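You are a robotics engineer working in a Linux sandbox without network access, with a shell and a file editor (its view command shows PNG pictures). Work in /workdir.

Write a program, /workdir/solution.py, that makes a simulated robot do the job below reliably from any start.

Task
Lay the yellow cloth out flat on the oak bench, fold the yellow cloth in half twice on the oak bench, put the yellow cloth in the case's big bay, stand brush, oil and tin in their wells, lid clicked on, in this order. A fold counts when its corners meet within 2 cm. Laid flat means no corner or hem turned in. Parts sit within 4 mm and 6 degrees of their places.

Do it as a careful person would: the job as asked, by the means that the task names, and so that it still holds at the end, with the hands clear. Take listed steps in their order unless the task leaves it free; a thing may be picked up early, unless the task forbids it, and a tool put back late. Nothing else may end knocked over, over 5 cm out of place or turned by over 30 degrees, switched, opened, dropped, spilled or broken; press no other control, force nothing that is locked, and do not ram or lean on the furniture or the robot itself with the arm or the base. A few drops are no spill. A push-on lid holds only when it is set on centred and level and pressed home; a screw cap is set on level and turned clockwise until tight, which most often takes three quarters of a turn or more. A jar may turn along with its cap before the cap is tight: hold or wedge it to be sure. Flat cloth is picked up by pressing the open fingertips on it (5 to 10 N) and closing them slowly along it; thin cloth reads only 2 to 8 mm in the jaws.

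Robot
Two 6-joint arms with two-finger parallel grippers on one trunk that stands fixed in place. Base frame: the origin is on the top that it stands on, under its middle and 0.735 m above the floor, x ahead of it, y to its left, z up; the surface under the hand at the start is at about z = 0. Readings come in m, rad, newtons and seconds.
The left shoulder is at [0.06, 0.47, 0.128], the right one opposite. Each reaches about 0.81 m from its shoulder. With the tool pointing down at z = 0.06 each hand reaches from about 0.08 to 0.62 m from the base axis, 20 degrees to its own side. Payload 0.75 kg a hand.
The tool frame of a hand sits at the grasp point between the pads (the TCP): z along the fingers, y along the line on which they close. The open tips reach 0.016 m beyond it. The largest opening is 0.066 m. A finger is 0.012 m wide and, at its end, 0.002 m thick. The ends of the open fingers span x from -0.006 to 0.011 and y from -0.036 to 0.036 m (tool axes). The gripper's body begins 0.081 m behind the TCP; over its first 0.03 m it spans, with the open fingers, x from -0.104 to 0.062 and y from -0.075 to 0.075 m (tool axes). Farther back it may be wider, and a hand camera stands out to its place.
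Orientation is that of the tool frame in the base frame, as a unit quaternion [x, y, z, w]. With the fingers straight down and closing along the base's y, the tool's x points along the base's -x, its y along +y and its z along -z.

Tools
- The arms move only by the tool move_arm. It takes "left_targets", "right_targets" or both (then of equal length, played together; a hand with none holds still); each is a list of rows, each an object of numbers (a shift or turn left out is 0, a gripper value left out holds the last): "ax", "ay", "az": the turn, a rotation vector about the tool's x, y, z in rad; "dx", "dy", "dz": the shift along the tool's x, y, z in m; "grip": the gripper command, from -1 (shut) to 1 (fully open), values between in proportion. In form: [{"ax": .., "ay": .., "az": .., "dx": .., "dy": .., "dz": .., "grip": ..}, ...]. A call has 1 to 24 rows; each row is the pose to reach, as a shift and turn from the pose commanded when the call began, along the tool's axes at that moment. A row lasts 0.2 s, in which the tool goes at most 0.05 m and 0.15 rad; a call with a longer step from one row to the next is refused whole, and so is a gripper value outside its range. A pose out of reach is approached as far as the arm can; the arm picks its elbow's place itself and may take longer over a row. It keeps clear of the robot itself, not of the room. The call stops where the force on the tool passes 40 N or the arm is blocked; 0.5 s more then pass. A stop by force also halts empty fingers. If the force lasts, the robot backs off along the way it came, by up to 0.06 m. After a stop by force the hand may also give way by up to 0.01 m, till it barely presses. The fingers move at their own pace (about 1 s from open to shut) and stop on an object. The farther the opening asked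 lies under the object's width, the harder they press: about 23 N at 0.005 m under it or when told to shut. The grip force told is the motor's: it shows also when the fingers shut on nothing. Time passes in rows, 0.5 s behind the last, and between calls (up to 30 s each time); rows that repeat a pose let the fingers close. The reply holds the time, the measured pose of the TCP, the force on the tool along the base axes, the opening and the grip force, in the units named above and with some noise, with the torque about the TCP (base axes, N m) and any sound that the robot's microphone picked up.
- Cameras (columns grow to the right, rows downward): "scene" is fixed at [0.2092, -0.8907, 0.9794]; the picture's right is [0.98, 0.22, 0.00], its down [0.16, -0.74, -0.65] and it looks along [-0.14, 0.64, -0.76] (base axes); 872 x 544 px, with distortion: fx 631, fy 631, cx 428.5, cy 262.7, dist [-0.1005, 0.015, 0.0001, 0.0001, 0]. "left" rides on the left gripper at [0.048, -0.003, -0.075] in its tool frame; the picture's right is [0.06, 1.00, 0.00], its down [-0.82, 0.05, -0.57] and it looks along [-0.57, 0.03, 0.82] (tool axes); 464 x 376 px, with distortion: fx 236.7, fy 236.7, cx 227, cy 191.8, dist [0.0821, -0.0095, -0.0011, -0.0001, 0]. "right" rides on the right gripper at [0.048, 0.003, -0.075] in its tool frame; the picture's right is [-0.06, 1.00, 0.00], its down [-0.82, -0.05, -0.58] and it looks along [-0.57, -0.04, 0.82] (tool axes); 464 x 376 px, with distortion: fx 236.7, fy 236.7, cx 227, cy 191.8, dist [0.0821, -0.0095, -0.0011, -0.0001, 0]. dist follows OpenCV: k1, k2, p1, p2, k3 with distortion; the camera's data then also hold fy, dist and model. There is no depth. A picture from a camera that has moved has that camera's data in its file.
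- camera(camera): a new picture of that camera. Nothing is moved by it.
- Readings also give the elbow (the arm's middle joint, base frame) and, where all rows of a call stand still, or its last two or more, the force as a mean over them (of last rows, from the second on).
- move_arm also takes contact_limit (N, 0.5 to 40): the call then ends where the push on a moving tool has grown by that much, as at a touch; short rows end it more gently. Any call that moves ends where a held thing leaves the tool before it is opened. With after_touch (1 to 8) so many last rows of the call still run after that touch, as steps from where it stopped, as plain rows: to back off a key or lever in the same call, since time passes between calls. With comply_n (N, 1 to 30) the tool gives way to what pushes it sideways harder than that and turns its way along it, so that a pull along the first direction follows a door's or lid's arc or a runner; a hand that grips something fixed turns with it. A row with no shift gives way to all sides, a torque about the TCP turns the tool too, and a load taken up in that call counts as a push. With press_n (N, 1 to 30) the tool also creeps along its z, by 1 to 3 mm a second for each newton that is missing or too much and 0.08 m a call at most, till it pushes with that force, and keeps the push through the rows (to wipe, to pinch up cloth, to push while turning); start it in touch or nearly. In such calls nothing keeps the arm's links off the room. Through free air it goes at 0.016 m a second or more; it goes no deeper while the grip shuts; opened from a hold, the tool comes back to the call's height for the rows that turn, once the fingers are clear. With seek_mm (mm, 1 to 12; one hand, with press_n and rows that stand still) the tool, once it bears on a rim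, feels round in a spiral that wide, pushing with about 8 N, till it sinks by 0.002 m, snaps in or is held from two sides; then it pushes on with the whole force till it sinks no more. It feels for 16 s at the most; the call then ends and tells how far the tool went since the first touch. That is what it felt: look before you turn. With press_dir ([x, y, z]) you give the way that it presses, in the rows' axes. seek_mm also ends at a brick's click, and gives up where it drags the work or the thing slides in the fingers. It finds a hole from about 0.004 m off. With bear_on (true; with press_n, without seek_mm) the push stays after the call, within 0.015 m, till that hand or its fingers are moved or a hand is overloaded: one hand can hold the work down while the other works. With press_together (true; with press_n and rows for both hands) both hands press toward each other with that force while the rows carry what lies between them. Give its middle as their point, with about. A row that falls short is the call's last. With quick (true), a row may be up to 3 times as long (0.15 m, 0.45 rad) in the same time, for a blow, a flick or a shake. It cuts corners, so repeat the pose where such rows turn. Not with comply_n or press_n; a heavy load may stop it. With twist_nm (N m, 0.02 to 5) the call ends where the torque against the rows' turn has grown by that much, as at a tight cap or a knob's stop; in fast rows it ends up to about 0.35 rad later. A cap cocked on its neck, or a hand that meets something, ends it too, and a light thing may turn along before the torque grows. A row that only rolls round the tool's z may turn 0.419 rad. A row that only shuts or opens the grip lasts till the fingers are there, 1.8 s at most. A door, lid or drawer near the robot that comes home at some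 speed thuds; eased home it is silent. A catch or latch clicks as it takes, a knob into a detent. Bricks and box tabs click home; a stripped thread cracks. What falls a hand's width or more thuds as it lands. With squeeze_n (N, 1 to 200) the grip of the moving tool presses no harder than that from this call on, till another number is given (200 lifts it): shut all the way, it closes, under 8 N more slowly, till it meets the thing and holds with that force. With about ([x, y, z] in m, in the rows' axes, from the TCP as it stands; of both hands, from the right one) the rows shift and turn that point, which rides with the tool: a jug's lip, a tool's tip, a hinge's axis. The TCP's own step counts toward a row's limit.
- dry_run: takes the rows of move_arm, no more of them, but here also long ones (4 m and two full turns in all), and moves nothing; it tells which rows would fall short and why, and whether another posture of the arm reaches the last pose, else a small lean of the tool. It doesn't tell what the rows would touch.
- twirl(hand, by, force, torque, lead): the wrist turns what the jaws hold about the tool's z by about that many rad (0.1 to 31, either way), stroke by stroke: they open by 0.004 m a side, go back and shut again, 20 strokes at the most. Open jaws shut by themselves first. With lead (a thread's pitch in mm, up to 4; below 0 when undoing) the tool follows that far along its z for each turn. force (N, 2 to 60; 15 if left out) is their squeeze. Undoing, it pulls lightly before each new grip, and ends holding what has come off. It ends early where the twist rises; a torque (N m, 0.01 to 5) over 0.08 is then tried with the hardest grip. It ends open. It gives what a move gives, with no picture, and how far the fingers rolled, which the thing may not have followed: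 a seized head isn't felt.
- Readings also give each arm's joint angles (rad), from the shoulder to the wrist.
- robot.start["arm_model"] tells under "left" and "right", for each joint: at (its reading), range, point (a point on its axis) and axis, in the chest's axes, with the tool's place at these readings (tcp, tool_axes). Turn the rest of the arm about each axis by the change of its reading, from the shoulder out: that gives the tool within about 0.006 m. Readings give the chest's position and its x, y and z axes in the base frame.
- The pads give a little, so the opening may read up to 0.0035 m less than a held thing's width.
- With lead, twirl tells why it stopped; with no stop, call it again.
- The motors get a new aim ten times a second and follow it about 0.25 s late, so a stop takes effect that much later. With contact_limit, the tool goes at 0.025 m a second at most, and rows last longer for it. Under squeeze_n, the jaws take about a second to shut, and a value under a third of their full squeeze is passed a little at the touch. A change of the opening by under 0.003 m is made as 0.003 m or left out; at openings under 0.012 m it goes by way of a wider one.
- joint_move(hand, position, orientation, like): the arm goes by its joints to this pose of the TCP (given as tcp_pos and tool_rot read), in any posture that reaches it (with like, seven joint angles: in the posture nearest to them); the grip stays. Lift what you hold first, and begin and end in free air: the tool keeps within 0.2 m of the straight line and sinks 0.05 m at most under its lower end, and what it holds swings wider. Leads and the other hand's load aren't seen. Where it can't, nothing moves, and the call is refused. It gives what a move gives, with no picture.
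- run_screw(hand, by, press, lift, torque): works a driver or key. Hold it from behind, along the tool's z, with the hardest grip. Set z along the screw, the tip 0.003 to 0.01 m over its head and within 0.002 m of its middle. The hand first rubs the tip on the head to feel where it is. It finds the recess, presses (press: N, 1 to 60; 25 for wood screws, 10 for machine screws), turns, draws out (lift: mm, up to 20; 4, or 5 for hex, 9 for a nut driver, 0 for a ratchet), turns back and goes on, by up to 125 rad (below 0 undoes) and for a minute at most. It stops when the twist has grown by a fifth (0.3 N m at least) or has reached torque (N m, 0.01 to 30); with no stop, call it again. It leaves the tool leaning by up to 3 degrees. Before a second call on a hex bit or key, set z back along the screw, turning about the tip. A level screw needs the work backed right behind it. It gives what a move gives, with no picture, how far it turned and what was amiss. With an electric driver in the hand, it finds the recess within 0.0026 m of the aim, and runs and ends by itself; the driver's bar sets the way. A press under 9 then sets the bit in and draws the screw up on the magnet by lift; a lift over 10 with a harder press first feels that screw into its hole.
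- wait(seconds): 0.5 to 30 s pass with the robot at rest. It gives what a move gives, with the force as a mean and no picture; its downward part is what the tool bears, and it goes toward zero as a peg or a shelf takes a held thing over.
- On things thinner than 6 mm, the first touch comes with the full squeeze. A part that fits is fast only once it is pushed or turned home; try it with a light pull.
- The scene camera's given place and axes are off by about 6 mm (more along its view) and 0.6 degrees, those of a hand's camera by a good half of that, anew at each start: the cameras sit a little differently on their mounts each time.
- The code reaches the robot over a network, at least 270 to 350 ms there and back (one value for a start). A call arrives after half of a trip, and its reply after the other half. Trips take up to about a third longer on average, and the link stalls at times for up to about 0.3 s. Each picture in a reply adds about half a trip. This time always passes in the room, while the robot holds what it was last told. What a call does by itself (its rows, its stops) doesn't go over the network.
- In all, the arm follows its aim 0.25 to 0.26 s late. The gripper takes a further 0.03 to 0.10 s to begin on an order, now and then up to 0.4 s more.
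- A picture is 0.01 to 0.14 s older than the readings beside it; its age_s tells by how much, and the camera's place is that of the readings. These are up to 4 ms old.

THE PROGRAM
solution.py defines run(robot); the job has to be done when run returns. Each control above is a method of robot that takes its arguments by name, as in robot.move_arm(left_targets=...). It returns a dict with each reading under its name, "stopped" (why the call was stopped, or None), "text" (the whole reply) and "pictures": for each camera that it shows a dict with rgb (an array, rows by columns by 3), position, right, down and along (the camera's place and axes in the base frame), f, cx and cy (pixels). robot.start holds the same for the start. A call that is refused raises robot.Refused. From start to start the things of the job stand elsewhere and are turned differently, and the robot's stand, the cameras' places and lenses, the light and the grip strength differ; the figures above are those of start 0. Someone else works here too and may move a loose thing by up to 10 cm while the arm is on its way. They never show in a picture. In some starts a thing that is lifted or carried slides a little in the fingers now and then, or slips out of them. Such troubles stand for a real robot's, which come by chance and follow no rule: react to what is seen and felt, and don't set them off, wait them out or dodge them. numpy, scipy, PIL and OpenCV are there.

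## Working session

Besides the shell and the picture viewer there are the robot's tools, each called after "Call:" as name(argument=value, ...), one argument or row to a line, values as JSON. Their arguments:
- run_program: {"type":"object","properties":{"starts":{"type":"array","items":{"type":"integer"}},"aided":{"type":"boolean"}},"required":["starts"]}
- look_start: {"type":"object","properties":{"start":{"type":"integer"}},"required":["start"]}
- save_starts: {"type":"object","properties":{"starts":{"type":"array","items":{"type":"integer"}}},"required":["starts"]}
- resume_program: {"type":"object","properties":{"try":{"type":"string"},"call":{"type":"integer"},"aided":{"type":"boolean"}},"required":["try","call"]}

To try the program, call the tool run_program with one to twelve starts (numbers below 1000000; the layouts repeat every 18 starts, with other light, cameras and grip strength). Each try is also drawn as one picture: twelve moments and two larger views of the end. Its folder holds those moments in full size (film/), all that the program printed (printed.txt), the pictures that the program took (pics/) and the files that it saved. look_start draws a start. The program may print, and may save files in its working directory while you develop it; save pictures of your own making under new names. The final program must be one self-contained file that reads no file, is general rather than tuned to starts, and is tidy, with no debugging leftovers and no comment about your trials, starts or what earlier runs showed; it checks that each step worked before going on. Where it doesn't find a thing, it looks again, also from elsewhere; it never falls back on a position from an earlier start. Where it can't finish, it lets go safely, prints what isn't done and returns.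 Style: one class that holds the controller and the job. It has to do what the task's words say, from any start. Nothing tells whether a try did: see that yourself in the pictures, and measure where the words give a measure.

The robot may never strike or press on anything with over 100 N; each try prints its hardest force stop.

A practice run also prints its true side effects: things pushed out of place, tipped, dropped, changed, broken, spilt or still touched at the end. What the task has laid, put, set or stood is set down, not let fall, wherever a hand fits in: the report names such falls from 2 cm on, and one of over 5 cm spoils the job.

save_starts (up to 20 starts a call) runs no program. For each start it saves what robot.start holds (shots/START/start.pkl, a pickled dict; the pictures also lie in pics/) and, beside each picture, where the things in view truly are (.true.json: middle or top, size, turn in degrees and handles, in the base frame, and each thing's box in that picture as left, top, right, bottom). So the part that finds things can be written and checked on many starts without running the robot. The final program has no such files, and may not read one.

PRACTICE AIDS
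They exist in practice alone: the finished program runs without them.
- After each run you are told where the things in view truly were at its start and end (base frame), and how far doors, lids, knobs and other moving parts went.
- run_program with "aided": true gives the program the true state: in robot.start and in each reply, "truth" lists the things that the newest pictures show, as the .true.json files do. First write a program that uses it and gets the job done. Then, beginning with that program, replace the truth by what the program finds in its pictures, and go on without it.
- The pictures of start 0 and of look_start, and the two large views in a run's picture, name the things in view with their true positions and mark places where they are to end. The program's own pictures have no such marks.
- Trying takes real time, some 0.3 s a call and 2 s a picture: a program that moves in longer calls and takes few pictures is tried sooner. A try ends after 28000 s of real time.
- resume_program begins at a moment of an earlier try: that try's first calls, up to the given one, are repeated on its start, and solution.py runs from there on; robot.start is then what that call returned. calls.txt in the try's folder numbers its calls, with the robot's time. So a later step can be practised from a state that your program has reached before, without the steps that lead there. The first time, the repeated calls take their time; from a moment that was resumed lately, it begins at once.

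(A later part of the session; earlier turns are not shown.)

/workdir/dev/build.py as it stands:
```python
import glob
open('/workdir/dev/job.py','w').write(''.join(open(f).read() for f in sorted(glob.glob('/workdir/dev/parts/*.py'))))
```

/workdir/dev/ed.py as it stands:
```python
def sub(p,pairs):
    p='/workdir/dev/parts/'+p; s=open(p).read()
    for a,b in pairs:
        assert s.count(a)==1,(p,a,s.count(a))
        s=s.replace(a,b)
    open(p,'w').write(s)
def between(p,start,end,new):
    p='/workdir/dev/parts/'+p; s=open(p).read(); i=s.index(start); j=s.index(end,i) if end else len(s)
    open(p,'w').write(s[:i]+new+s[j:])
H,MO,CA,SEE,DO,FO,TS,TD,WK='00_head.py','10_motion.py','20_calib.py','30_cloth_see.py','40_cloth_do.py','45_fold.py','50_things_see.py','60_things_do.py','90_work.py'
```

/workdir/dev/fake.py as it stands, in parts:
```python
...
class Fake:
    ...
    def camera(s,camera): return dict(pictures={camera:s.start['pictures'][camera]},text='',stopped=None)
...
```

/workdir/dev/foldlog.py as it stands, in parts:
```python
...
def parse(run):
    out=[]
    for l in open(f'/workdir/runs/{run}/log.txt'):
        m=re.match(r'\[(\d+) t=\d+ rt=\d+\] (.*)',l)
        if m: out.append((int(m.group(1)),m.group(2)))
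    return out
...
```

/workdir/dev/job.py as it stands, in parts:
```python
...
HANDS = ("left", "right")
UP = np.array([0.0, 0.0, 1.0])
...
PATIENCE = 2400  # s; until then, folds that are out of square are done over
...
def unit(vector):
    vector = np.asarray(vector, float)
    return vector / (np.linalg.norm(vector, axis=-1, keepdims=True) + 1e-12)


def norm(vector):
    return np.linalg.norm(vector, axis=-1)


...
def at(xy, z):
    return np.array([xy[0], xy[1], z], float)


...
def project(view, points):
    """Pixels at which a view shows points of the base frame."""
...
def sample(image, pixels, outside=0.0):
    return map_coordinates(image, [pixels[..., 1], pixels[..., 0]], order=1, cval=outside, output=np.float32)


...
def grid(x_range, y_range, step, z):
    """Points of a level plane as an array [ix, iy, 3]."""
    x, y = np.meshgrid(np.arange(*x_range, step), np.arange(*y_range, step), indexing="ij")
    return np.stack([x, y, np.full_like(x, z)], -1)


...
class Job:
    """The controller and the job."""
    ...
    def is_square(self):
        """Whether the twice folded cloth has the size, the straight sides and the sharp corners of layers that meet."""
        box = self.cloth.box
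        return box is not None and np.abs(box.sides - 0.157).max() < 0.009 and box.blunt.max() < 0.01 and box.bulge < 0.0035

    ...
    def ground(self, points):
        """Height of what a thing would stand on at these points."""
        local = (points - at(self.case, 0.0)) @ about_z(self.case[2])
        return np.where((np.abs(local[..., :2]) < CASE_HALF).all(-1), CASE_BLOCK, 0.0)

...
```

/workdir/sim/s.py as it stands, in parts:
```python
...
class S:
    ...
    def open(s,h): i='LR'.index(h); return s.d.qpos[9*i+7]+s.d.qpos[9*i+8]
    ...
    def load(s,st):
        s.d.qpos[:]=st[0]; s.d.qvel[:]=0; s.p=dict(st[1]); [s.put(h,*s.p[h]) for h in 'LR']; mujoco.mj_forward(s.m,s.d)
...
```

```bash
cd /workdir/dev; sed -n 1,110p job.py; sed -n 940,1045p job.py
```

```text
"""Lay out and fold the cloth, then pack cloth, brush, oil and tin into the care case.

The joint readings are off by some degrees, so the program first calibrates both arms and all
cameras on the case. From then on every pose is the true pose of the middle between the fingertips.
"""
from itertools import combinations, product
from types import SimpleNamespace

import cv2
import numpy as np
from scipy.ndimage import gaussian_filter1d, map_coordinates, minimum_filter1d
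from scipy.optimize import least_squares
from scipy.spatial.transform import Rotation

HANDS = ("left", "right")
UP = np.array([0.0, 0.0, 1.0])

# The robot.
TIP = np.array([0.003, 0.0, 0.016])  # middle between the fingertips, tool frame
OPEN = 0.066
FINGERS_DOWN = np.diag([-1.0, 1.0, -1.0])
VIEW_ANGLE = 0.38  # between the fingers' direction and the camera's best line of sight
ELBOW_LIMIT = 0.555  # the bench stands in a corner: an elbow's y stays under this
# Balls (x, y, z, radius; from the fingertips, tool axes) that enclose a gripper.
GRIPPER = np.array([[0, 0, -0.014, 0.018], [0.047, 0, -0.098, 0.018], [-0.085, 0, -0.125, 0.034], [-0.04, 0, -0.135, 0.025],
                    [0, 0, -0.16, 0.04], [0, 0, -0.215, 0.045]]
                   + [[0, side * y, z, radius] for side in (1, -1) for y, z, radius in
                      ((0.022, -0.04, 0.026), (0.03, -0.075, 0.027), (0.052, -0.108, 0.028), (0.018, -0.112, 0.033))])
MAST_RADIUS = 0.05  # the trunk's mast stands on the origin
SHOULDERS = {"left": np.array([0.06, 0.47]), "right": np.array([0.06, -0.47])}
# Spread of an arm's errors: joint offsets, base shift, turn and shift of the camera on its mount.
ARM_SPREAD = np.r_[np.radians([2, 1, 1, 3, 2, 2]), [0.005] * 3, [0.007] * 3, [0.004] * 3]
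SCENE_SPREAD = np.r_[[0.012] * 3, [0.008] * 3]

# The bench.
BACK_WALL = 0.61
BENCH_MIDDLE, BENCH_HALF = np.array([0.19, 0.03]), np.array([0.35, 0.57])  # of the part where things may stand
# Where (x, y, yaw) the left hand looks for the things from; the right one's places are mirrored.
LOOKOUTS = ((0.25, 0.25, -1.6), (0.25, 0.2, 1.6), (0.3, 0.35, 0.8), (0.25, 0.1, 0.8), (0.35, 0.4, -2.8), (0.15, 0.25, -2.8),
            (0.25, 0.2, -2.0), (0.3, 0.35, 0.4), (0.35, 0.15, -0.8))
STORE_SPOTS = [np.array(spot) for spot in product(np.arange(0.28, 0.49, 0.025), (0.4, 0.45, 0.5))]
RELAY_SPOTS = ((0.22, -0.02), (0.3, 0.0), (0.2, 0.06), (0.3, 0.05))  # which both hands reach

# The case in its own frame: x points from the wells to the big bay.
CASE_HALF = (0.158, 0.114)
CASE_WALL, CASE_RIM, CASE_FLOOR, CASE_BLOCK = 0.004, 0.031, 0.004, 0.020
BAY_MIDDLE, BAY_HALF = np.array([0.047, 0.0, CASE_FLOOR]), np.array([0.107, 0.11])
WELLS = {"brush": (-0.1115, -0.068, 0.022), "oil": (-0.1115, -0.005, 0.016), "tin": (-0.1115, 0.065, 0.027)}

# The things: radius, height, and the height and width at which the fingertips take them. They are known by their level rims:
# height, radius, the arc that shows (rad, to both sides of the camera) and the tone inside. `base` shows when they are held.
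THINGS = {"tin": SimpleNamespace(radius=0.026, height=0.025, hold=0.017, width=0.052,
                                 rims=((0.025, 0.0244, 0.1, 1.45, "wax"), (0.025, 0.0244, 1.7, 3.05, "wax")),
                                 base=((0.0, 0.026, 0.05, 0.9, "bright"),)),
          "lid": SimpleNamespace(radius=0.0285, height=0.012, hold=0.004, width=0.057,
                                 rims=((0.012, 0.0281, 0.1, 1.45, "blue"), (0.012, 0.0281, 1.7, 3.05, "blue")),
                                 base=((0.012, 0.0281, 0.05, 1.0, "blue"),)),
          "oil": SimpleNamespace(radius=0.015, height=0.080, hold=0.035, width=0.030,
                                 rims=((0.08, 0.009, 1.3, 3.05, "grey"), (0.05, 0.0147, 1.2, 1.9, "amber")),
                                 base=((0.0, 0.015, 0.05, 0.9, "yellow"),)),
          "brush": SimpleNamespace(radius=0.021, height=0.064, hold=0.04, width=0.027,
                                   rims=((0.0157, 0.021, 0.05, 0.6, "wood"), (0.0157, 0.021, 0.6, 1.1, "wood"),
                                         (0.0, 0.0208, 0.05, 1.0, "bristle")),
                                   base=((0.0157, 0.021, 0.05, 0.9, "bright"),))}
LID_SEAT = 0.016  # of the lid's lower rim over the tin's foot, once it has clicked

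# The cloth.
LAYER, PRESSED_LAYER = 0.002, 0.00115  # its thickness
NEARLY_OPEN, SMOOTH = 0.088, 0.0932  # the area that it covers with a corner turned in, and without a wrinkle
ROUNDS = 14  # of spreading, in one attempt at the cloth
PATIENCE = 2400  # s; until then, folds that are out of square are done over
CLOTH_SPOT = np.array([0.29, 0.04])  # the middle of the bench, where both hands reach
PACKET_SPOT = np.array([0.285, -0.005])  # where it lies folded in front of the bay
MAP_RANGE = ((-0.1, 0.63), (-0.42, 0.48))  # of the bench, mapped at 1 mm
# Hand positions (x, z) that lay hanging cloth down toward the robot and away from it; the hem is dragged straight first.
LAY_NEAR = ((0.55, 0.335), (0.52, 0.3), (0.39, 0.25), (0.31, 0.19), (0.225, 0.09), (0.18, 0.03), (0.165, 0.012))
LAY_FAR = ((0.11, 0.335), (0.125, 0.3), (0.25, 0.252), (0.32, 0.19), (0.405, 0.09), (0.45, 0.025), (0.475, 0.011))
CORNER_SPOTS = (-0.008, 0.006, 0.02)  # where a released corner is pressed flat, outward of the pinch
# Where one hand pins the cloth, and the way of the fingertip that strokes a corner flat: along one hem, and in from it.
HEM_STROKE = ((-0.23, 0.03), (-0.062, 0.022), (-0.03, 0.02), (-0.008, 0.007), (0.012, -0.003))
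CROSS_STROKE = ((-0.125, 0.125), (-0.055, 0.055), (-0.03, 0.03), (-0.008, 0.008), (0.005, -0.005))
SMOOTH_ROLL = 0.035  # jaws that smooth the cloth lean by this much, so that the pinning finger bears harder
PINS = ((0.2, 0.0), (0.45, 0.0), (0.45, 1.3), (0.45, -1.3), (0.7, 1.3), (0.7, -1.3))  # leans and yaws of the pinning hand
# The first fold: where the hands turn back, how far apart they are, and how far behind the corners beneath they end.
TURNING_POINT, FOLD_SPAN, FIRST_INSET = np.array([0.145, 0.045]), 0.278, 0.023
# Hand positions (x from the turning point, z, share of the turn to look) that lay the lower half down.
LOWER_HALF = ((0.37, 0.34, 0.0), (0.32, 0.3, 0.0), (0.25, 0.27, 0.0), (0.18, 0.25, 0.3), (0.09, 0.205, 0.7),
              (0.0, 0.15, 1.0), (0.035, 0.14, 1.0))
SECOND_INSET = np.array([0.029, 0.026])  # of the second fold's pinch from the corner beneath, along the strip and across it
# The second fold: how far the carried corners are from their goal, how high, the share of the jaws' turn, their lean and splay.
FOLD_ARC = ((0.139, 0.12, 0.5, 0.2, 0.55), (0.139, 0.12, 0.6, -0.45, 0.55), (0.094, 0.11, 0.9, -0.35, 0.4),
            (0.062, 0.09, 1.0, -0.15, 0.15), (0.034, 0.062, 1.0, 0.0, 0.0), (0.006, 0.036, 1.0, 0.0, 0.0),
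            (0.0, 0.017, 1.0, 0.0, 0.0))
# How the jaws let go of turned-over corners: outward of the pinch, height and opening.
UNROLL = ((0.002, 0.02, 0.012), (0.006, 0.026, 0.03), (0.008, 0.032, 0.05), (0.008, 0.032, 0.05),
          (0.0, 0.05, 0.05), (0.0, 0.08, 0.044))


def turn(vector):
    """Rotation matrix of a rotation vector."""
    return cv2.Rodrigues(np.asarray(vector, float))[0]


def turn_of(matrix):
    """Rotation vector of a rotation matrix."""
    return Rotation.from_matrix(matrix).as_rotvec()


def about_y(angle):
    c, s = np.cos(angle), np.sin(angle)
            return None
        self.make_room(other(hand), pose)
        self.travel(hand, *pose, OPEN)
        return self.look(hand)

    def make_room(self, hand, pose):
        """Park this hand if it is near a pose that the other one is to take."""
        if hands_gap(self.pose(hand), pose) < 0.12 or norm(self.pose(hand)[0][:2] - pose[0][:2]) < 0.3:
            self.park(hand)

    def look_over(self, spot, z):
        """Map the cloth, looking down on it until all of its outline is seen; None if it is not found."""
        views = [self.look("scene")]
        cloth = self.map_cloth(views, z)
        spots = [cloth.middle] if spot is None and cloth else [] if spot is None else [spot]
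        spots += [CLOTH_SPOT + [0.0, y] for y in (0.0, 0.2, -0.2)]
        for _ in range(6):
            hand = "left" if spots[0][1] > -0.03 else "right"
            view = self.look_down(hand, spots.pop(0), 0.27)
            views += [view] if view else []
            cloth = self.map_cloth(views, z)
            if cloth:
                count, _, stats, middles = cv2.connectedComponentsWithStats(cloth.unseen)
                if count == 1 or stats[1:, 4].max() < 150:
                    break
                spots = [map_points(middles[1 + stats[1:, 4].argmax(), ::-1])]
            elif not spots:
                break
        return cloth

    def survey_cloth(self, spot=None, folds=0):
        """Find the cloth and measure it; says whether it lies folded so often.

        Once there is no time left to start over, folds that are only roughly right will do.
        """
        z = 0.003 + LAYER * folds
        cloth = self.look_over(spot, z)
        if cloth is None:
            self.free_fingers()
            cloth = self.look_over(None, z)
        if cloth is None:
            raise RuntimeError("the cloth was not found")
        cloth.box = self.fit_box(cloth)
        cloth.folds = self.count_folds(cloth, cloth.box)
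        self.cloth = cloth
        roughly = folds > 0 and cloth.box is not None and 0.075 < cloth.area * 2**folds < 0.135
        return cloth.folds == folds or (roughly and not self.has_time())

    def cloth_tips(self, cloth):
        """Tips of the outline: place, way inward, and how much each looks like a true corner."""
        outline = cloth.outline
        fine, middle, coarse = (tip_angles(outline, reach) for reach in (7, 15, 30))
        blend = fine + middle + 0.5 * coarse
        tips = []
        for k in np.flatnonzero((blend == minimum_filter1d(blend, 41, mode="wrap")) & (middle < 2.6)):
            inward = heading(outline[(k + 28) % len(outline)] - outline[k]) + coarse[k] / 2
            score = -2.0 * max(0, fine[k] - 1.8) - 1.5 * max(0, middle[k] - 1.75) - max(0, abs(coarse[k] - 1.55) - 0.25)
            tips.append(cloth_tip(outline[k], wrap(inward), pointed=middle[k] < 2.1, score=score))
        return tips

    def fit_box(self, cloth):
        """The outline as a four-sided figure: its corners, and how far the outline strays from it."""
        outline = cloth.outline
        corners = cv2.boxPoints(cv2.minAreaRect((outline * 1000).astype(np.float32))).astype(float) / 1000
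        if cross(corners[1] - corners[0], corners[2] - corners[1]) < 0:
            corners = corners[::-1]
        marks = [int(norm(outline - corner).argmin()) for corner in corners]
        lines, bulge = [], 0.0
        for start, end in zip(marks, np.roll(marks, -1)):
            side = np.roll(outline, -start, 0)[:(end - start) % len(outline)]
            if len(side) < 40:
                return None
            line = cv2.fitLine(side[12:-12].astype(np.float32), cv2.DIST_L1, 0, 1e-4, 1e-4).ravel().astype(float)
            lines.append((line[2:], line[:2]))
            bulge = max(bulge, np.abs(cross(line[:2], side[12:-12] - line[2:])).max())
        corners = np.array([p + d * cross(q - p, e) / (cross(d, e) + 1e-9)
                            for (p, d), (q, e) in zip(lines, lines[-1:] + lines[:-1])])
        return SimpleNamespace(corners=corners, tips=outline[marks], bulge=bulge,
                               sides=norm(np.roll(corners, -1, 0) - corners),
                               blunt=np.array([norm(outline - corner).min() for corner in corners]),
                               points=minimum_filter1d(tip_angles(outline, 10), 13, mode="wrap")[marks])

    def count_folds(self, cloth, box):
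        """How often the cloth lies folded, going by its outline; None unless it is flat or neatly folded."""
        if box is None:
            return None
        short, long = sorted((box.sides[::2], box.sides[1::2]), key=sum)
        if short.min() > 0.29 and cloth.area > 0.089 and box.bulge < 0.012:
            return 0 if (box.blunt < np.where(box.points < 2.05, 0.028, 0.016)).all() else None
        if long.min() > 0.29 and 0.135 < short.min() and short.max() < 0.175 and box.bulge < 0.014:
            return 1
        if box.sides.min() > 0.13 and box.sides.max() < 0.185 and box.bulge < 0.02:
            return 2
        return None

    def is_square(self):
        """Whether the twice folded cloth has the size, the straight sides and the sharp corners of layers that meet."""
        box = self.cloth.box
        return box is not None and np.abs(box.sides - 0.157).max() < 0.009 and box.blunt.max() < 0.01 and box.bulge < 0.0035

    def has_time(self):
        return self.reading["clock"] < PATIENCE

    # ------------------------------------------------------------------ handling the cloth

    def press_way(self, hand):
```

```bash
cd /workdir/dev; sed -n 1540,1760p job.py; cat hooks.py; cat wrap_tail.py
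```

```text
        Says whether it still lies folded.
        """
        box = self.cloth.box
        for off in TURNING_POINT[1] - self.cloth.middle[1] - np.arange(0.0, 0.05, 0.012):
            far = abs(off) > 0.015
            shift = far * (off + 0.008) * left
            if self.plan_second_fold(SimpleNamespace(corners=box.corners + shift, tips=box.tips + shift)):
                break
        if not far:
            return True
        self.shove("left" if off > 0 else "right", self.cloth.middle + 0.11 * np.sign(off) * left, 1.1 * off * left)
        return self.survey_cloth(self.cloth.middle + off * left, 1)

    def plan_second_fold(self, box):
        """How the hands take the left end of the strip, at its open corners and at its fold; or None."""
        taken, goals = ([np.argmax(box.corners @ [side, end]) for side in (1, -1)] for end in (1, -1))
        forward = heading(box.corners[goals].mean(0) - box.corners[taken].mean(0))
        if norm(box.corners[goals[0]] - box.corners[taken[0]]) < 0.28:
            return None
        plans = [(0.8 * (abs(left) + 0.3 * abs(right)),
                  self.plan_bites([cloth_tip(box.tips[taken[0]], forward - np.pi / 4 + left, 2, opening=0.05),
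                                   cloth_tip(box.tips[taken[1]], forward + np.pi / 4 + right, 2)], (1, 1)))
                 for left, right in product((0.0, 0.2), (0.0, 0.15, 0.3, 0.45))]
        bites = min((plan for plan in plans if plan[1]), key=lambda plan: plan[0] + plan[1].cost, default=(0, None))[1]
        if bites:
            bites.goal, bites.forward = box.corners[goals[0]], forward
        return bites

    def corner_beneath(self, guess):
        """Where the left hand, just short of it, sees the strip's open corner; `guess` if it has no clear sight."""
        view = self.look("left")
        points = at(guess, 2 * LAYER) + grid((-0.05, 0.05), (-0.05, 0.05), 0.001, 0.0)
        pixels = project(view, points)
        seen = in_picture(view, pixels) & (sample(view.robot, pixels) < 0.5)
        yellow = (seen & (sample(view.yellowness - view.redness, pixels) > 0.34)).astype(np.uint8)
        beyond = cv2.morphologyEx(yellow, cv2.MORPH_OPEN, disc(1)) * ((points - self.pose("left")[0])[..., :2] @ self.open_side)
        corner = points[beyond > beyond.max() - 0.002].mean(0)
        clear = beyond.max() > 0.018 and seen[norm(points - corner) < 0.005].mean() > 0.85
        return corner[:2] if clear and np.abs(corner[:2] - guess).max() < 0.045 else guess

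    def second_fold(self):
        """Carry the strip's left end over to its right end and lay it down there; says whether it then lies folded.

        The end turns over on the way, so the jaws turn to let it trail from their other side.
        """
        bites = self.take_to_fold(self.plan_second_fold, 1)
        if bites is None:
            return False
        forward, across = along(bites.forward), along(bites.forward + np.pi / 2)
        start, span = (bites.left.grip + bites.right.grip) / 2, norm(bites.left.grip - bites.right.grip) + 0.013

        def carry(middle, z, share, lean=0.0, splay=0.0):
            yaws = {hand: bite.yaw - share * (wrap(bite.inward - bites.forward) + side * np.pi / 4)
                    for hand, bite, side in zip(HANDS, (bites.left, bites.right), (-1, 1))}
            self.move_pair(self.pair(middle, span, z, yaws, heading(across), lean * forward, splay), step=0.013)

        carry(start + 0.02 * forward, 0.035, 0.0)
        carry(start + 0.06 * forward, 0.075, 0.2)
        goal, self.open_side = bites.goal, unit(forward + across)
        for short, *stop in FOLD_ARC:
            carry(goal - (SECOND_INSET + [short, span / 2]) @ [forward, across], *stop)
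            if 0.0 < short < 0.04:
                goal = self.corner_beneath(goal)
        self.settle(*HANDS, within=0.0015, tries=2)
        ways = {}
        for hand, outward in (("left", unit(forward + across)), ("right", unit(forward - across))):
            grip, rotation = self.pose(hand)
            tips = [(at(grip[:2] + out * outward, z + self.floor[hand]), opening) for out, z, opening in UNROLL]
            ways[hand] = [(tip, self.reachable(hand, tip, rotation), opening) for tip, opening in tips]
        self.move(ways, step=0.008)
        self.survey_cloth(goal - 0.075 * (forward + across), 2)
        return self.cloth.box is not None and self.cloth.area < 0.034

    def make_ready(self):
        """Turn the second fold toward the case and stroke the open corners flat; says whether the cloth then lies neatly folded."""
        corner = self.cloth.box.corners[np.argmax(self.cloth.box.corners @ self.open_side)]
        self.smooth_toward(corner, unit(corner - self.cloth.middle), (0.11, 0.06))
        spin = wrap(self.case[2] + np.pi / 2 - self.edge_toward(np.pi / 2)[1])
        self.shove("right", self.cloth.middle + np.clip((PACKET_SPOT - self.cloth.middle) / 2, -0.025, 0.025), np.zeros(2), spin)
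        self.open_side = along(self.case[2] + 0.75 * np.pi)
        self.survey_cloth(PACKET_SPOT, 2)
        if self.cloth.box is not None:
            self.stroke_corners([np.argmax(self.cloth.box.corners @ self.open_side)], CROSS_STROKE)
        return self.survey_cloth(self.cloth.middle, 2) and (self.is_square() or not self.has_time())

    def smooth_toward(self, corner, way, distances):
        """Smooth the folded cloth out toward its open corners, pinning it at these distances from them."""
        hand, waist = "right", heading(corner - SHOULDERS["right"])
        yaw = min((waist + wrap(heading(way) + side * np.pi / 2 - waist) for side in (1, -1)), key=lambda yaw: abs(yaw - waist))
        above = at(corner - distances[0] * way, 0.05)
        self.park(other(hand))
        self.travel(hand, above, self.upright(hand, above, yaw), 0.012, height=0.07)
        for distance in distances:
            self.smooth(hand, corner - distance * way, yaw, way, 0.013, 0.012, 0.064)

    def shove(self, hand, spot, shift, spin=0.0):
        """Press the open fingertips on the folded cloth, and draw or turn it on the bench."""
        rotation = self.upright(hand, at(spot + shift, 0.05), heading(spot - SHOULDERS[hand]) - spin / 2)
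        self.park(other(hand))
        self.travel(hand, at(spot, 0.05), rotation, 0.06, height=0.08)
        self.go(hand, (at(spot, 0.012), rotation), step=0.008)
        for _ in range(2):
            position, axes = self.arms[hand].command
            self.send({hand: [(position + at(share * shift, 0.0), axes @ about_z(-share * spin), 0.06)
                              for share in np.r_[0, 0, 0, np.linspace(0, 0.5, 13 if spin else 5), 0.5]]},
                      press_n=4, press_dir=self.press_way(hand))
        tip, rotation = self.pose(hand)
        self.go(hand, (at(tip, 0.07), rotation), step=0.015)

    def edge_toward(self, angle):
        """The middle of the folded cloth's edge that faces this way most nearly, and the way inward from it."""
        far, near = (self.cloth.box.corners[np.argmax(self.cloth.box.corners @ along(angle + side * np.pi / 4))] for side in (1, -1))
        return (far + near) / 2, heading(far - near) + np.pi / 2

    def stow(self):
        """Draw the cloth by its second fold over the case's wall into the bay; says whether it then lies there.

        A pinch at that fold takes all layers along, as one at an open edge does not.
        """
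        hand = "right"
        self.park(other(hand))
        self.find_case()
        for _ in range(4):
            middle, inward = self.edge_toward(-np.pi / 2)
            bite = self.plan_bite(hand, cloth_tip(middle, inward, layers=4.5, pointed=False, opening=0.048), -1)
            if bite is None:
                shift = PACKET_SPOT - self.cloth.middle
                self.shove(hand, self.cloth.middle + 0.04 * unit(shift), shift)
            elif self.pinch(hand, bite):
                break
            else:
                self.let_go(hand)
            if not self.survey_cloth(None, 2):
                return False
        else:
            return False
        self.go(hand, (at(bite.grip + 0.015 * along(inward), 0.055), bite.rotation), step=0.015)
        start, goal = bite.grip, self.from_case(BAY_MIDDLE + [0.0, -0.058, 0.0])[:2]
        swing = wrap(self.case[2] + np.pi / 2 - inward)
        tips = [(at(start + [min(1, 2 * share), share] * (goal - start), z), min(1, 2 * share))
                for share, z in ((0.1, 0.06), (0.5, 0.06), (0.75, 0.055), (0.92, 0.04), (1.0, 0.024))]
        self.go(hand, *[(tip, self.upright(hand, tip, bite.yaw + share * swing)) for tip, share in tips], step=0.012)
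        self.let_go_flat({hand: along(inward + swing + np.pi)}, 4, (0.0, 0.012), CASE_FLOOR)
        return self.lies_in_bay()

    def lies_in_bay(self):
        """Look whether the cloth lies neatly folded between the bay's walls."""
        cloth = self.map_cloth([self.find_case()], 0.012)
        if cloth is None:
            return False
        self.cloth, cloth.box = cloth, self.fit_box(cloth)
        local = (cloth.outline - self.case[:2]) @ about_z(self.case[2])[:2, :2]
        return (np.abs(local - BAY_MIDDLE[:2]) < BAY_HALF).all() and (self.is_square() or not self.has_time())

    def pack_cloth(self):
        """Lay the cloth flat, fold it twice and put it in the bay, starting over where a step has gone wrong."""
        while self.has_time():
            self.survey_cloth()
            if self.lay_flat() and self.first_fold() and self.second_fold() and self.make_ready() and self.stow():
                if not self.is_square():
                    print("The cloth is in the bay, but its corners may not meet within 2 cm.")
                return
            print("The cloth does not lie as it should; starting over with it.")
        raise RuntimeError("the cloth could not be laid flat, folded and put in the bay")

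    # ------------------------------------------------------------------ seeing the things

    @staticmethod
    def tone(view, name):
        """How much each pixel of a view has one of the things' tones."""
        light, redness, yellowness = view.light, view.redness, view.yellowness
        if name == "wax":
            return ramp(light, 0.8, 1.15) * ramp(yellowness, 0.5, 0.32) * ramp(yellowness - redness, 0.04, 0.14)
        if name == "blue":
            return ramp(redness + yellowness, -0.15, -0.6) * ramp(light, 0.15, 0.3)
        if name == "grey":
            return ramp(redness + yellowness, 0.0, -0.25) * ramp(light, 0.9, 0.6)
        if name == "amber":
            return ramp(redness, 0.02, 0.2) * ramp(yellowness, 0.15, 0.5)
        if name == "yellow":
            return ramp(yellowness, 0.0, 0.4) * ramp(light, 0.15, 0.4)
        shade = np.log(light + 0.05) * (1 if name in ("bright", "wood") else -1)
        if name in ("bright", "dark"):
            return 0.8 * shade
        return np.where((yellowness < 0.33) & (redness + yellowness > -0.6), 1.5 * shade, -2.0)

    def rate(self, view, rims, feet, band):
        """How well these rims, standing at each of these places, match a view, up to 1.

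        Each rim has to have its tone `band` inside it, and not outside it.
        """
        toward = np.arctan2(*(view.pos - feet)[:, 1::-1].T)
        ratings, showing = [], []
        for z, radius, first, last, tone in rims:
            if tone not in view.tones:
                view.tones[tone] = self.tone(view, tone)
            angles = toward[:, None, None] + np.outer([1, -1], np.linspace(first, last, 7))
            outward = np.stack([np.cos(angles), np.sin(angles), 0 * angles], -1)
            inner, outer = (project(view, feet[:, None, None] + z * UP + (radius + way * band) * outward) for way in (-1, 1))
            seen = in_picture(view, outer) & (sample(view.fingers, outer) + sample(view.fingers, inner) == 0)
            contrast = np.minimum(sample(view.tones[tone], inner) - sample(view.tones[tone], outer), 1.0)
            ratings.append((contrast * seen).sum(-1) / np.maximum(seen.sum(-1), 1))
            showing.append(seen.mean(-1))
        ratings, showing = np.hstack(ratings), np.hstack(showing)
        mean = (ratings * showing).sum(1) / np.maximum(showing.sum(1), 0.1)
        return (mean + np.where(showing > 0.4, ratings, mean[:, None]).min(1)) / 2 * ramp(showing.mean(1), 0.35, 0.65)

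    def match(self, view, rims, feet, least):
        """The place, to a fraction of a millimetre, by the best of `feet` for these rims; None if that rates under `least`."""
        feet = feet[in_picture(view, project(view, feet)) & (norm(feet - view.pos) < 0.56)]
        ratings = self.rate(view, rims, feet, 0.0025) - least if len(feet) else np.array([-1.0])
        if ratings.max() < 0:
            return None
        feet = around(feet[ratings.argmax()], 0.004, 0.0004)
        ratings = self.rate(view, rims, feet, np.clip(0.006 * norm(feet[0] - view.pos), 0.0007, 0.002))
        return feet[(ratings > ratings.max() - 0.04) & (norm(feet - feet[ratings.argmax()]) < 0.002)].mean(0)

    def ground(self, points):
        """Height of what a thing would stand on at these points."""
        local = (points - at(self.case, 0.0)) @ about_z(self.case[2])
import sys,time,pickle,copy,traceback,os; sys.path.insert(0,'/workdir/dev')
from job import *
import job as J
np.set_printoptions(precision=4, suppress=True, linewidth=170)
class Dev(Job):
    """logging wrapper: log.txt, log.pkl (views), checkpoints ck_<call>.pkl"""
    def __init__(s,robot,resume=None):
        if resume:
            s.__dict__.update(pickle.load(open(resume,'rb'))); s.robot=robot
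            if 'left_tcp_pos' in robot.start: s.reading=robot.start
        else:
            s.n=0; s.truth=robot.start.get('truth'); s.start0=robot.start; Job.__init__(s,robot)
        s.views=[]; s.t0=time.time(); s.f=open('log.txt','w',buffering=1); s.tag=''
    def say(s,*a): print(f"[{s.n} t={s.reading['clock']:.0f} rt={time.time()-s.t0:.0f}]",*a,file=s.f)
    def note(s,*a): s.say(*a)
    def call(s,control,**k):
        s.n+=1; r=Job.call(s,control,**k)
        if r.get('truth'): s.truth=r['truth']
        if control!='camera':
            ex=[l[:150] for l in r['text'].split('\n') if l and not l.startswith(('left_','right_','chest','clock','stops so far','left joints','right joints'))]
            if ex: s.say('   !',ex)
        return r
    def thing(s,name):
        for t in s.truth or []:
            if t['name'].endswith(name): return t
    def look(s,camera):
        v=Job.look(s,camera); cl=s.thing('cloth')
        e={k:x for k,x in v.__dict__.items() if k in('camera','dist','lens','given','angles','opening','pos','rot','tool')}
        e.update(png=cv2.imencode('.png',v.rgb)[1],tag=s.tag or sys._getframe(1).f_code.co_name,truth=s.truth,n=s.n); s.views.append(e)
        s.say(f'  pic {len(s.views)-1} {camera} {e["tag"]}',(cl['own_corners'],cl['lies_open']) if cl else ''); s.tag=''
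        return v
    def pic(s,camera,tag=''): s.tag=tag or '-'; return s.look(camera)
    def st(s,h,tag=''):
        r=s.reading; p=s.pose(h)[0]; s.say(tag,h,p,'off',((p-s.arms[h].goal[0])*1e3).round(1),'F',r[h+'_force'],'open',r[h+'_opening'],r[h+'_grip_force'])
    def cal(s):
        """cached calibration"""
        import hashlib
        key=hashlib.md5(np.round(s.start0['pictures']['scene']['position'],4).tobytes()+np.round(s.start0['left_tcp_pos'],2).tobytes()).hexdigest()[:8]
        f=f'/workdir/cache/{key}.pkl'
        if os.path.exists(f):
            s.__dict__.update(pickle.load(open(f,'rb')))
            for h in HANDS: s.sync(h)
            s.park(*HANDS)
        else:
            s.calibrate()
            s.say([(x.view.camera[0],len(x.points),round(float(np.sqrt(np.mean(s.misfit(x,s.case)**2))),1)) for x in s.sightings if x.thing=='case'])
            for x in s.sightings:
                for k in ('rgb','light','redness','yellowness','case_red','robot'): x.view.__dict__.pop(k,None)
            pickle.dump({k:getattr(s,k) for k in ('errors','case','wood','sightings')},open(f,'wb'))
            s.park(*HANDS)
        s.say('case',s.case); [s.say(k,(v*1e3).round(0)) for k,v in s.errors.items()]
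    def state(s):
        d={k:v for k,v in s.__dict__.items() if k not in('robot','views','f','t0')}
        return d
    def ck(s,tag=''):
        pickle.dump(s.state(),open(f'ck_{s.n}.pkl','wb')); s.say('CHECKPOINT',tag,s.n)
    def finish(s):
        d=s.state(); d['sightings']=[]
        pickle.dump(dict(views=s.views,state=d),open('log.pkl','wb')); s.say('END')
def launch(cls,robot,resume=None):
    s=cls(robot,resume)
    try: s.work()
    except Exception: traceback.print_exc(file=s.f); print(traceback.format_exc().strip().split("\n")[-1][:100])
    finally: s.finish()
class Off(Job):
    """offline replay of logged views"""
    def __init__(s,run):
        L=pickle.load(open(f'/workdir/runs/{run}/log.pkl','rb')); s.__dict__.update(L['state']); s.L=L['views']
    def note(s,*a): print(*a)
    def view(s,i,relocate=True):
        e=s.L[i]; v=SimpleNamespace(**e); v.rgb=cv2.imdecode(e['png'],1)
        if relocate: s.locate(v,s.errors[v.camera])
        s.colour(v); return v
    def thing(s,name,i=None):
        for e in (s.L if i is None else [s.L[i]]):
            for t in e['truth'] or []:
                if t['name'].endswith(name): return t


import sys, time, pickle, traceback
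np.set_printoptions(precision=4, suppress=True, linewidth=170)
mm = lambda x: np.round(np.asarray(x) * 1000).astype(int).tolist()


class Exp(Job):
    """Logs a practice run."""
    until, end = 1080, 1380

    def __init__(s, robot):
        s.n = 0; s.truth = robot.start.get('truth'); s.last = {}; Job.__init__(s, robot)
        s.views = []; s.maps = []; s.t0 = time.time(); s.f = open('log.txt', 'w', buffering=1)
    def say(s, *a): print(f"[{s.n} t={s.reading['clock']:.0f} rt={time.time()-s.t0:.0f}]", *a, file=s.f)
    def call(s, control, **k):
        s.n += 1; r = Job.call(s, control, **k)
        if r.get('truth'):
            s.truth = r['truth']; s.last.update({t['name']: t for t in s.truth})
        if control != 'camera':
            ex = [l[:150] for l in r['text'].split('\n') if l and not l.startswith(('left_', 'right_', 'chest', 'clock', 'stops so far', 'left joints', 'right joints'))]
            if ex: s.say('   !', ex)
        return r
    def cl(s): return s.last.get('yellow cloth', dict(own_corners=np.zeros((4, 3)), lies_open=0, top_z=0))
    def C(s, tag): s.say('CLOTH', tag, mm(s.cl()['own_corners']), s.cl()['lies_open'], s.cl()['top_z'])
    def look(s, camera):
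        v = Job.look(s, camera)
        e = {k: x for k, x in v.__dict__.items() if k in ('camera', 'dist', 'lens', 'given', 'angles', 'opening', 'pos', 'rot', 'tool')}
        e.update(png=cv2.imencode('.png', v.rgb)[1], tag=sys._getframe(1).f_code.co_name, truth=list(s.last.values()), n=s.n); s.views.append(e)
        return v
    def log_state(s, made, i0):
        cl = s.cloth; b = cl.box; s.C('survey')
        s.say('STATE seen', s.count_folds(cl, b), 'made', made, 'area', round(cl.area, 4), 'open', s.cl()['lies_open'], b and (mm(b.sides), round(float(b.bulge) * 1e3, 1), mm(b.blunt), b.points.round(1).tolist()))
        s.maps.append(dict(views=range(i0, len(s.views)), truth=np.array(s.cl()['own_corners'])))
    def survey_cloth(s, spot=None, folds=0):
        if s.truth and (not folds and s.reading['clock'] > s.until or s.reading['clock'] > s.end): raise RuntimeError('time')
        i0 = len(s.views); r = Job.survey_cloth(s, spot, folds); s.log_state(folds, i0); return r
    def lies_in_bay(s):
        r = Job.lies_in_bay(s); s.C('bay'); s.log_state('bay', len(s.views) - 1); s.say('IN BAY', r); return r
    def is_square(s):
        r = Job.is_square(s); s.say('SQUARE', r); return r
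    def calibrate(s):
        Job.calibrate(s)
        s.say([(x.view.camera[0], len(x.points), round(float(np.sqrt(np.mean(s.misfit(x, s.case)**2))), 1)) for x in s.sightings if x.thing == 'case'], s.case)
    def clear_bench(s):
        s.say('FOUND', {k: mm(v) for k, v in s.feet.items()}, {k: mm(v.get('centre', v.get('middle', [0, 0, 0]))) for k, v in s.last.items()}); Job.clear_bench(s); s.say('CLEARED')
    def lay_lower_half(s, yaws):
        r = Job.lay_lower_half(s, yaws); s.C('half'); s.say('corners', r if r is None else mm(r)); return r
    def nip(s, hand, bite, floor=0.0):
        r = Job.nip(s, hand, bite, floor); s.say('pinch', hand, bite.point, 'yaw', round(bite.yaw, 2), 'tilt', bite.tilt, r, s.opening(hand)); return r
    def corner_beneath(s, guess):
        r = Job.corner_beneath(s, guess); s.say('beneath', guess, r); s.C('beneath'); return r
    def spread(s, cloth, plan):
        s.say('SPREAD flip', plan.flip, 'side', plan.side); Job.spread(s, cloth, plan)
    def stroke_corners(s, corners, stroke):
        r = Job.stroke_corners(s, corners, stroke); s.say('STROKES', len(corners), "('" * r); s.C('after'); return r
    def let_go_flat(s, outward, layers, *a, **k):
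        s.C('down'); [s.say('', h, s.pose(h)[0]) for h in outward]; Job.let_go_flat(s, outward, layers, *a, **k); s.C('folded' if layers == 2 else 'flat')
    def shove(s, *a):
        Job.shove(s, *a); s.C('slid')
    def fetch(s, cl):
        s.say('FETCH', s.open_side); Job.fetch(s, cl)
    def free_fingers(s):
        s.say('FREE FINGERS'); Job.free_fingers(s)
    def pack(s, name):
        if s.truth and s.reading['clock'] > s.end: raise RuntimeError('time')
        s.say('PACK', name); Job.pack(s, name)
    def clear_hands(s):
        Job.clear_hands(s)
    def pack_cloth(s):
        try: Job.pack_cloth(s)
        except Exception: traceback.print_exc(file=s.f); raise
    def finish(s):
        d = {k: v for k, v in s.__dict__.items() if k not in ('robot', 'views', 'f', 't0')}; d['sightings'] = []
        pickle.dump(dict(views=s.views, state=d), open('log.pkl', 'wb')); s.say('END')


def run(robot):
    job = Exp(robot)
    try: job.work()
    finally: job.finish()
```

```bash
cd /workdir/dev; python3 - <<'E'
import re
s=open('job.py').read()
for name in ['grid','sample','map_cloth','lay_flat','at']:
    for m in re.finditer(r'\n( *)def %s\(.*?(?=\n\1def |\n\n\n|\Z)'%name,s,re.S):
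        print(m.group(0))
E
grep -n "open_side" job.py; grep -rn "pv.pkl" *.py | head -3; cat t35.py
```

```text
def grid(x_range, y_range, step, z):
    """Points of a level plane as an array [ix, iy, 3]."""
    x, y = np.meshgrid(np.arange(*x_range, step), np.arange(*y_range, step), indexing="ij")
    return np.stack([x, y, np.full_like(x, z)], -1)

def sample(image, pixels, outside=0.0):
    return map_coordinates(image, [pixels[..., 1], pixels[..., 0]], order=1, cval=outside, output=np.float32)

    def map_cloth(self, views, z=0.003):
        """The cloth's outline from above, as these views show it, or None."""
        points = grid(*MAP_RANGE, 0.001, z)
        total, weights, close = (np.zeros(points.shape[:2], np.float32) for _ in range(3))
        for view in views:
            pixels = project(view, points)
            rays = view.pos - points
            steep = rays[..., 2] / norm(rays)
            seen = in_picture(view, pixels) & (sample(view.robot, pixels) < 0.5) & (rays @ view.rot[:, 2] < 0)
            weight = seen * steep**8 / rays[..., 2] ** 3
            total += weight * sample(view.yellowness - view.redness, pixels)
            weights += weight
            if view.camera in HANDS:
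                close = np.maximum(close, seen * steep)
        yellow = total / (weights + 1e-9)
        count, labels = cv2.connectedComponents(cv2.morphologyEx((yellow > 0.34).astype(np.uint8), cv2.MORPH_OPEN, disc(1)))
        strong = np.bincount(labels[yellow > 0.55], minlength=count)
        strong[0] = 0
        if strong.max() < 3000:
            return None
        parts = np.isin(labels, np.flatnonzero((strong > 150) & (strong > 0.4 * np.bincount(labels.ravel()))))
        joined = cv2.morphologyEx((parts | (labels == strong.argmax())).astype(np.uint8), cv2.MORPH_CLOSE, disc(3))
        border = max(cv2.findContours(joined, cv2.RETR_EXTERNAL, cv2.CHAIN_APPROX_NONE)[0], key=cv2.contourArea)
        mask = cv2.fillPoly(np.zeros_like(joined), [border], 1)
        outline = resample(gaussian_filter1d(map_points(border[:, 0, ::-1]), 1.2, axis=0, mode="wrap"))
        area = cross(outline, np.roll(outline, -1, 0)).sum() / 2
        rim = cv2.morphologyEx(mask, cv2.MORPH_GRADIENT, disc(8))
        return SimpleNamespace(outline=outline if area > 0 else outline[::-1], area=abs(area), mask=mask, views=views,
                               middle=map_points(np.argwhere(mask).mean(0)), unseen=rim & (close < 0.8))


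    def lay_flat(self):
        """Spread the cloth until it lies flat where the hands can fold it; says whether it does."""
        best, stalls = 0.0, 0
        for _ in range(ROUNDS):
            if self.cloth.box is not None and self.cloth.area > (0.084 if stalls else 0.091):
                self.stroke_open()
            cloth = self.cloth
            if cloth.folds == 0 and (cloth.area > SMOOTH or stalls > 1) and self.plan_first_fold(cloth.box):
                return True
            on_bench = self.ground(np.c_[cloth.outline, np.zeros(len(cloth.outline))]).mean() < 0.3 * CASE_BLOCK
            folded = cloth.folds or self.open_side.any()
            plan = on_bench and not folded and stalls < 4 and self.choose_spread(cloth, stalls > 0)
            if plan:
                self.spread(cloth, plan)
            else:
                self.fetch(cloth)
            self.survey_cloth(CLOTH_SPOT)
            best = max(best, cloth.area) if plan else 0.0
            stalls = stalls + 1 if self.cloth.area < best + 0.003 else 0
        return False
    # ------------------------------------------------------------------ folding


def at(xy, z):
    return np.array([xy[0], xy[1], z], float)
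309:        self.open_side = np.zeros(2)
1274:        for point in sorted(map_points(self.chance.permutation(cells)[:60]), key=lambda point: -point @ self.open_side):
1293:            self.open_side = np.zeros(2)
1450:            folded = cloth.folds or self.open_side.any()
1535:        self.open_side = forward
1576:        beyond = cv2.morphologyEx(yellow, cv2.MORPH_OPEN, disc(1)) * ((points - self.pose("left")[0])[..., :2] @ self.open_side)
1599:        goal, self.open_side = bites.goal, unit(forward + across)
1616:        corner = self.cloth.box.corners[np.argmax(self.cloth.box.corners @ self.open_side)]
1620:        self.open_side = along(self.case[2] + 0.75 * np.pi)
1623:            self.stroke_corners([np.argmax(self.cloth.box.corners @ self.open_side)], CROSS_STROKE)
t39.py:14:pickle.dump(out,open('/tmp/pv.pkl','wb')); print(len(out))
t40.py:2:D=pickle.load(open('/tmp/pv.pkl','rb')); o=Job.__new__(Job); rows=[]
t41.py:3:D=pickle.load(open('/tmp/pv.pkl','rb')); o=Job.__new__(Job); ims=[]
import sys; sys.path.insert(0,'/workdir/dev'); sys.path.insert(0,'/workdir')
from fake import *
import solution
os.chdir('/workdir/tmp')
E=solution.Exp
E.calibrate_on=lambda s,h,L:[s.aim(h,*x) for x in L]
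j=E(Fake(13)); j.calibrate()
look=E.look
def lk(s,c):
    v=look(s,c)
    if c!='scene': v.yellowness=v.yellowness*0+1; v.redness=v.redness*0
    return v
E.look=lk; j.free_fingers(); E.look=look
B=lambda x0,x1,y0,y1:np.array([[x1,y1],[x0,y1],[x0,y0],[x1,y0]])
E.survey_cloth=lambda s,*a:print('survey',a) or True
sh=E.shove
E.shove=lambda s,*a:print('shove',a) or sh(s,*a)
for dy in (0,.04,-.04):
    c=B(.18,.336,-.114+dy,.198+dy); j.cloth=SimpleNamespace(box=SimpleNamespace(corners=c,tips=c),middle=c.mean(0)); print(dy,j.centre_strip(np.array([0,1.])))
j.clear_hands()
```

```bash
cd /workdir/dev; cp job.py job_before_final.py; cat t39.py; python3 - <<'E'
from ed import *
sub(H,[('from scipy.ndimage import gaussian_filter1d, map_coordinates, minimum_filter1d','from scipy.ndimage import gaussian_filter, gaussian_filter1d, map_coordinates, maximum_filter1d, minimum_filter1d'),
('PATIENCE = 2400  # s; until then, folds that are out of square are done over','PATIENCE = 2000  # s; until then, the cloth is spread out anew where it does not lie as it should'),
('np.array([0.029, 0.026])','np.array([0.028, 0.021])')])
sub(SEE,[('''        return box is not None and np.abs(box.sides - 0.157).max() < 0.009 and box.blunt.max() < 0.01 and box.bulge < 0.0035

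    def has_time(self):
        return self.reading["clock"] < PATIENCE
''','''        if box is None or np.abs(box.sides - 0.157).max() > 0.009 or box.blunt.max() > 0.01 or box.bulge > 0.0035:
            return False
        k = np.argmax(box.corners @ self.open_side)
        ways = [unit(box.corners[(k + step) % 4] - box.corners[k]) for step in (1, -1)]
        return not any(self.shows_hem(box.corners[k], *pair) for pair in (ways, ways[::-1]))

    def shows_hem(self, corner, inward, lengthwise):
        """Whether the dark line of an upper layer's hem runs along the edge that begins at this corner, too far inside it."""
        view = next((view for view in self.cloth.views if view.camera in HANDS), self.cloth.views[0])
        points = at(corner, 0.0) + grid((0.0, 0.05), (0.01, 0.06), 0.001, 0.01) @ [at(inward, 0.0), at(lengthwise, 0.0), UP]
        light = sample(view.light, project(view, points), 1.0)
        light = gaussian_filter(light / np.median(light), (0.8, 3))
        dip = np.minimum(light[:-10], light[10:]) - light[5:-5]
        return maximum_filter1d(dip, 3, axis=0).mean(1)[11:].max() > 0.03

    def has_time(self, share=0.8):
        """Whether less than this share of the time for the cloth has passed."""
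        return self.reading["clock"] < share * PATIENCE
''')])
sub(FO,[('layers=4.5, pointed=False, opening=0.048','layers=4.5, pointed=False, opening=0.031'),
('[0.0, -0.058, 0.0]','[0.0, -0.062, 0.0]'),
('.all() and (self.is_square() or not self.has_time())','.all() and (self.is_square() or not self.has_time(0.7))'),
('        while self.has_time():\n','        while self.has_time(1.0):\n')])
sub(DO,[('''                return True
            on_bench = self.ground(''','''                return True
            if not self.has_time(1.0):
                break
            on_bench = self.ground(''')])
E
python3 build.py; cat > t43.py <<'E'
from hooks import *
D=pickle.load(open('/tmp/pv.pkl','rb')); o=Job.__new__(Job); rows=[]
for d in D:
    T=d['T']; b=d['box']
    if d['made']=='1': continue
    g=max(norm(T[i]-T[j]) for i,j in combinations(range(4),2))*1e3
    if g>45: continue
    o.cloth=SimpleNamespace(box=b,views=d['views']); o.open_side=unit(T[:,:2].mean(0)-b.corners.mean(0))
    old=np.abs(b.sides - 0.157).max() < 0.009 and b.blunt.max() < 0.01 and b.bulge < 0.0035
    rows.append((d['made'],round(g),bool(old),bool(o.is_square()),[v.camera[0] for v in d['views']]))
for r in sorted(rows): print(r)
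E
python3 t43.py
```

```text
from hooks import *
import glob
from mont import mont
D=sum([pickle.load(open(f,'rb')) for f in sorted(glob.glob('/tmp/pk_*.pkl'))],[])
out=[]; last=None
for d in D:
    if not (d['made']=='1' or d['k']>=3): continue
    if d['name']!=last: o=Off(d['name']); last=d['name']
    b=o.fit_box(SimpleNamespace(outline=d['outline']))
    if b is None: continue
    z={'1':.005,'2':.008,'bay':.012}[d['made']]; m=d['outline'].mean(0)
    views=[o.view(i) for i in d['idx'] if o.L[i]['camera']!='scene']
    d['box']=b; d['z']=z; d['views']=[SimpleNamespace(**{k:getattr(v,k) for k in('rgb','light','robot','pos','rot','lens','dist','camera')}) for v in views]; out.append(d)
pickle.dump(out,open('/tmp/pv.pkl','wb')); print(len(out))
('2', 9, True, True, ['l'])
('2', 10, True, True, ['l'])
('2', 13, True, True, ['l'])
('2', 13, True, True, ['l'])
('2', 14, True, True, ['l'])
('2', 14, True, True, ['l'])
('2', 15, True, True, ['l'])
('2', 16, False, False, ['l'])
('2', 17, False, False, ['l'])
('2', 17, True, True, ['l'])
('2', 17, True, True, ['l'])
('2', 17, True, True, ['l'])
('2', 17, True, True, ['l'])
('2', 18, False, False, ['l'])
('2', 19, True, True, ['l'])
('2', 20, False, False, ['l'])
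('2', 21, False, False, ['l'])
('2', 21, True, True, ['l'])
('2', 22, False, False, ['l'])
('2', 23, True, True, ['l'])
('2', 24, False, False, ['l'])
('2', 25, False, False, ['l'])
('2', 25, False, False, ['l'])
('2', 27, False, False, ['l'])
('2', 27, False, False, ['l'])
('2', 28, False, False, ['l'])
('2', 29, False, False, ['l'])
('2', 29, True, True, ['l'])
('2', 31, False, False, ['l'])
('2', 32, False, False, ['l'])
('2', 32, False, False, ['l'])
('2', 32, False, False, ['l', 'r'])
('2', 32, True, True, ['l'])
('2', 34, False, False, ['l'])
('2', 35, False, False, ['l'])
('2', 37, False, False, ['l'])
('2', 39, False, False, ['l'])
('2', 40, False, False, ['l'])
('bay', 8, True, True, ['r'])
('bay', 12, True, True, ['r'])
('bay', 15, True, True, ['r'])
('bay', 16, True, True, ['r'])
('bay', 17, True, True, ['r'])
('bay', 17, True, True, ['r'])
('bay', 18, True, True, ['r'])
('bay', 18, True, True, ['r'])
('bay', 19, True, True, ['r'])
('bay', 23, False, False, ['r'])
('bay', 24, False, False, ['r'])
('bay', 25, False, False, ['r'])
('bay', 25, False, False, ['r'])
('bay', 25, True, False, ['r'])
('bay', 26, True, True, ['r'])
('bay', 27, False, False, ['r'])
('bay', 27, True, False, ['r'])
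('bay', 28, False, False, ['r'])
('bay', 32, False, False, ['r'])
('bay', 34, False, False, ['r'])
('bay', 35, False, False, ['r'])
('bay', 36, False, False, ['r'])
('bay', 38, False, False, ['r'])
('bay', 39, False, False, ['r'])
('bay', 40, False, False, ['r'])
```

```bash
cd /workdir/dev; cat job.py wrap_tail.py > ../solution.py; (timeout 100 python3 t35.py 2>&1 | tail -4) ; (timeout 100 python3 t26.py 13 2>&1 | tail -8); python3 -m pyflakes job.py 2>&1 | head; cp job.py ../solution.py; cp job.py sol_090.py; python3 -c "
import ast;ast.parse(open('/workdir/solution.py').read())"; grep -n "open(\|pickle\|truth" ../solution.py
```

```text
0.04 True
shove ('left', array([0.258, 0.112]), array([0.    , 0.0473]))
survey (array([0.258, 0.045]), 1)
-0.04 True
The cloth does not lie as it should; starting over with it.
The cloth does not lie as it should; starting over with it.
Stopped: . Not packed: cloth, brush, oil, tin, lid.
python3.13: No module named pyflakes
1445:    def stroke_open(self):
1459:                self.stroke_open()
```

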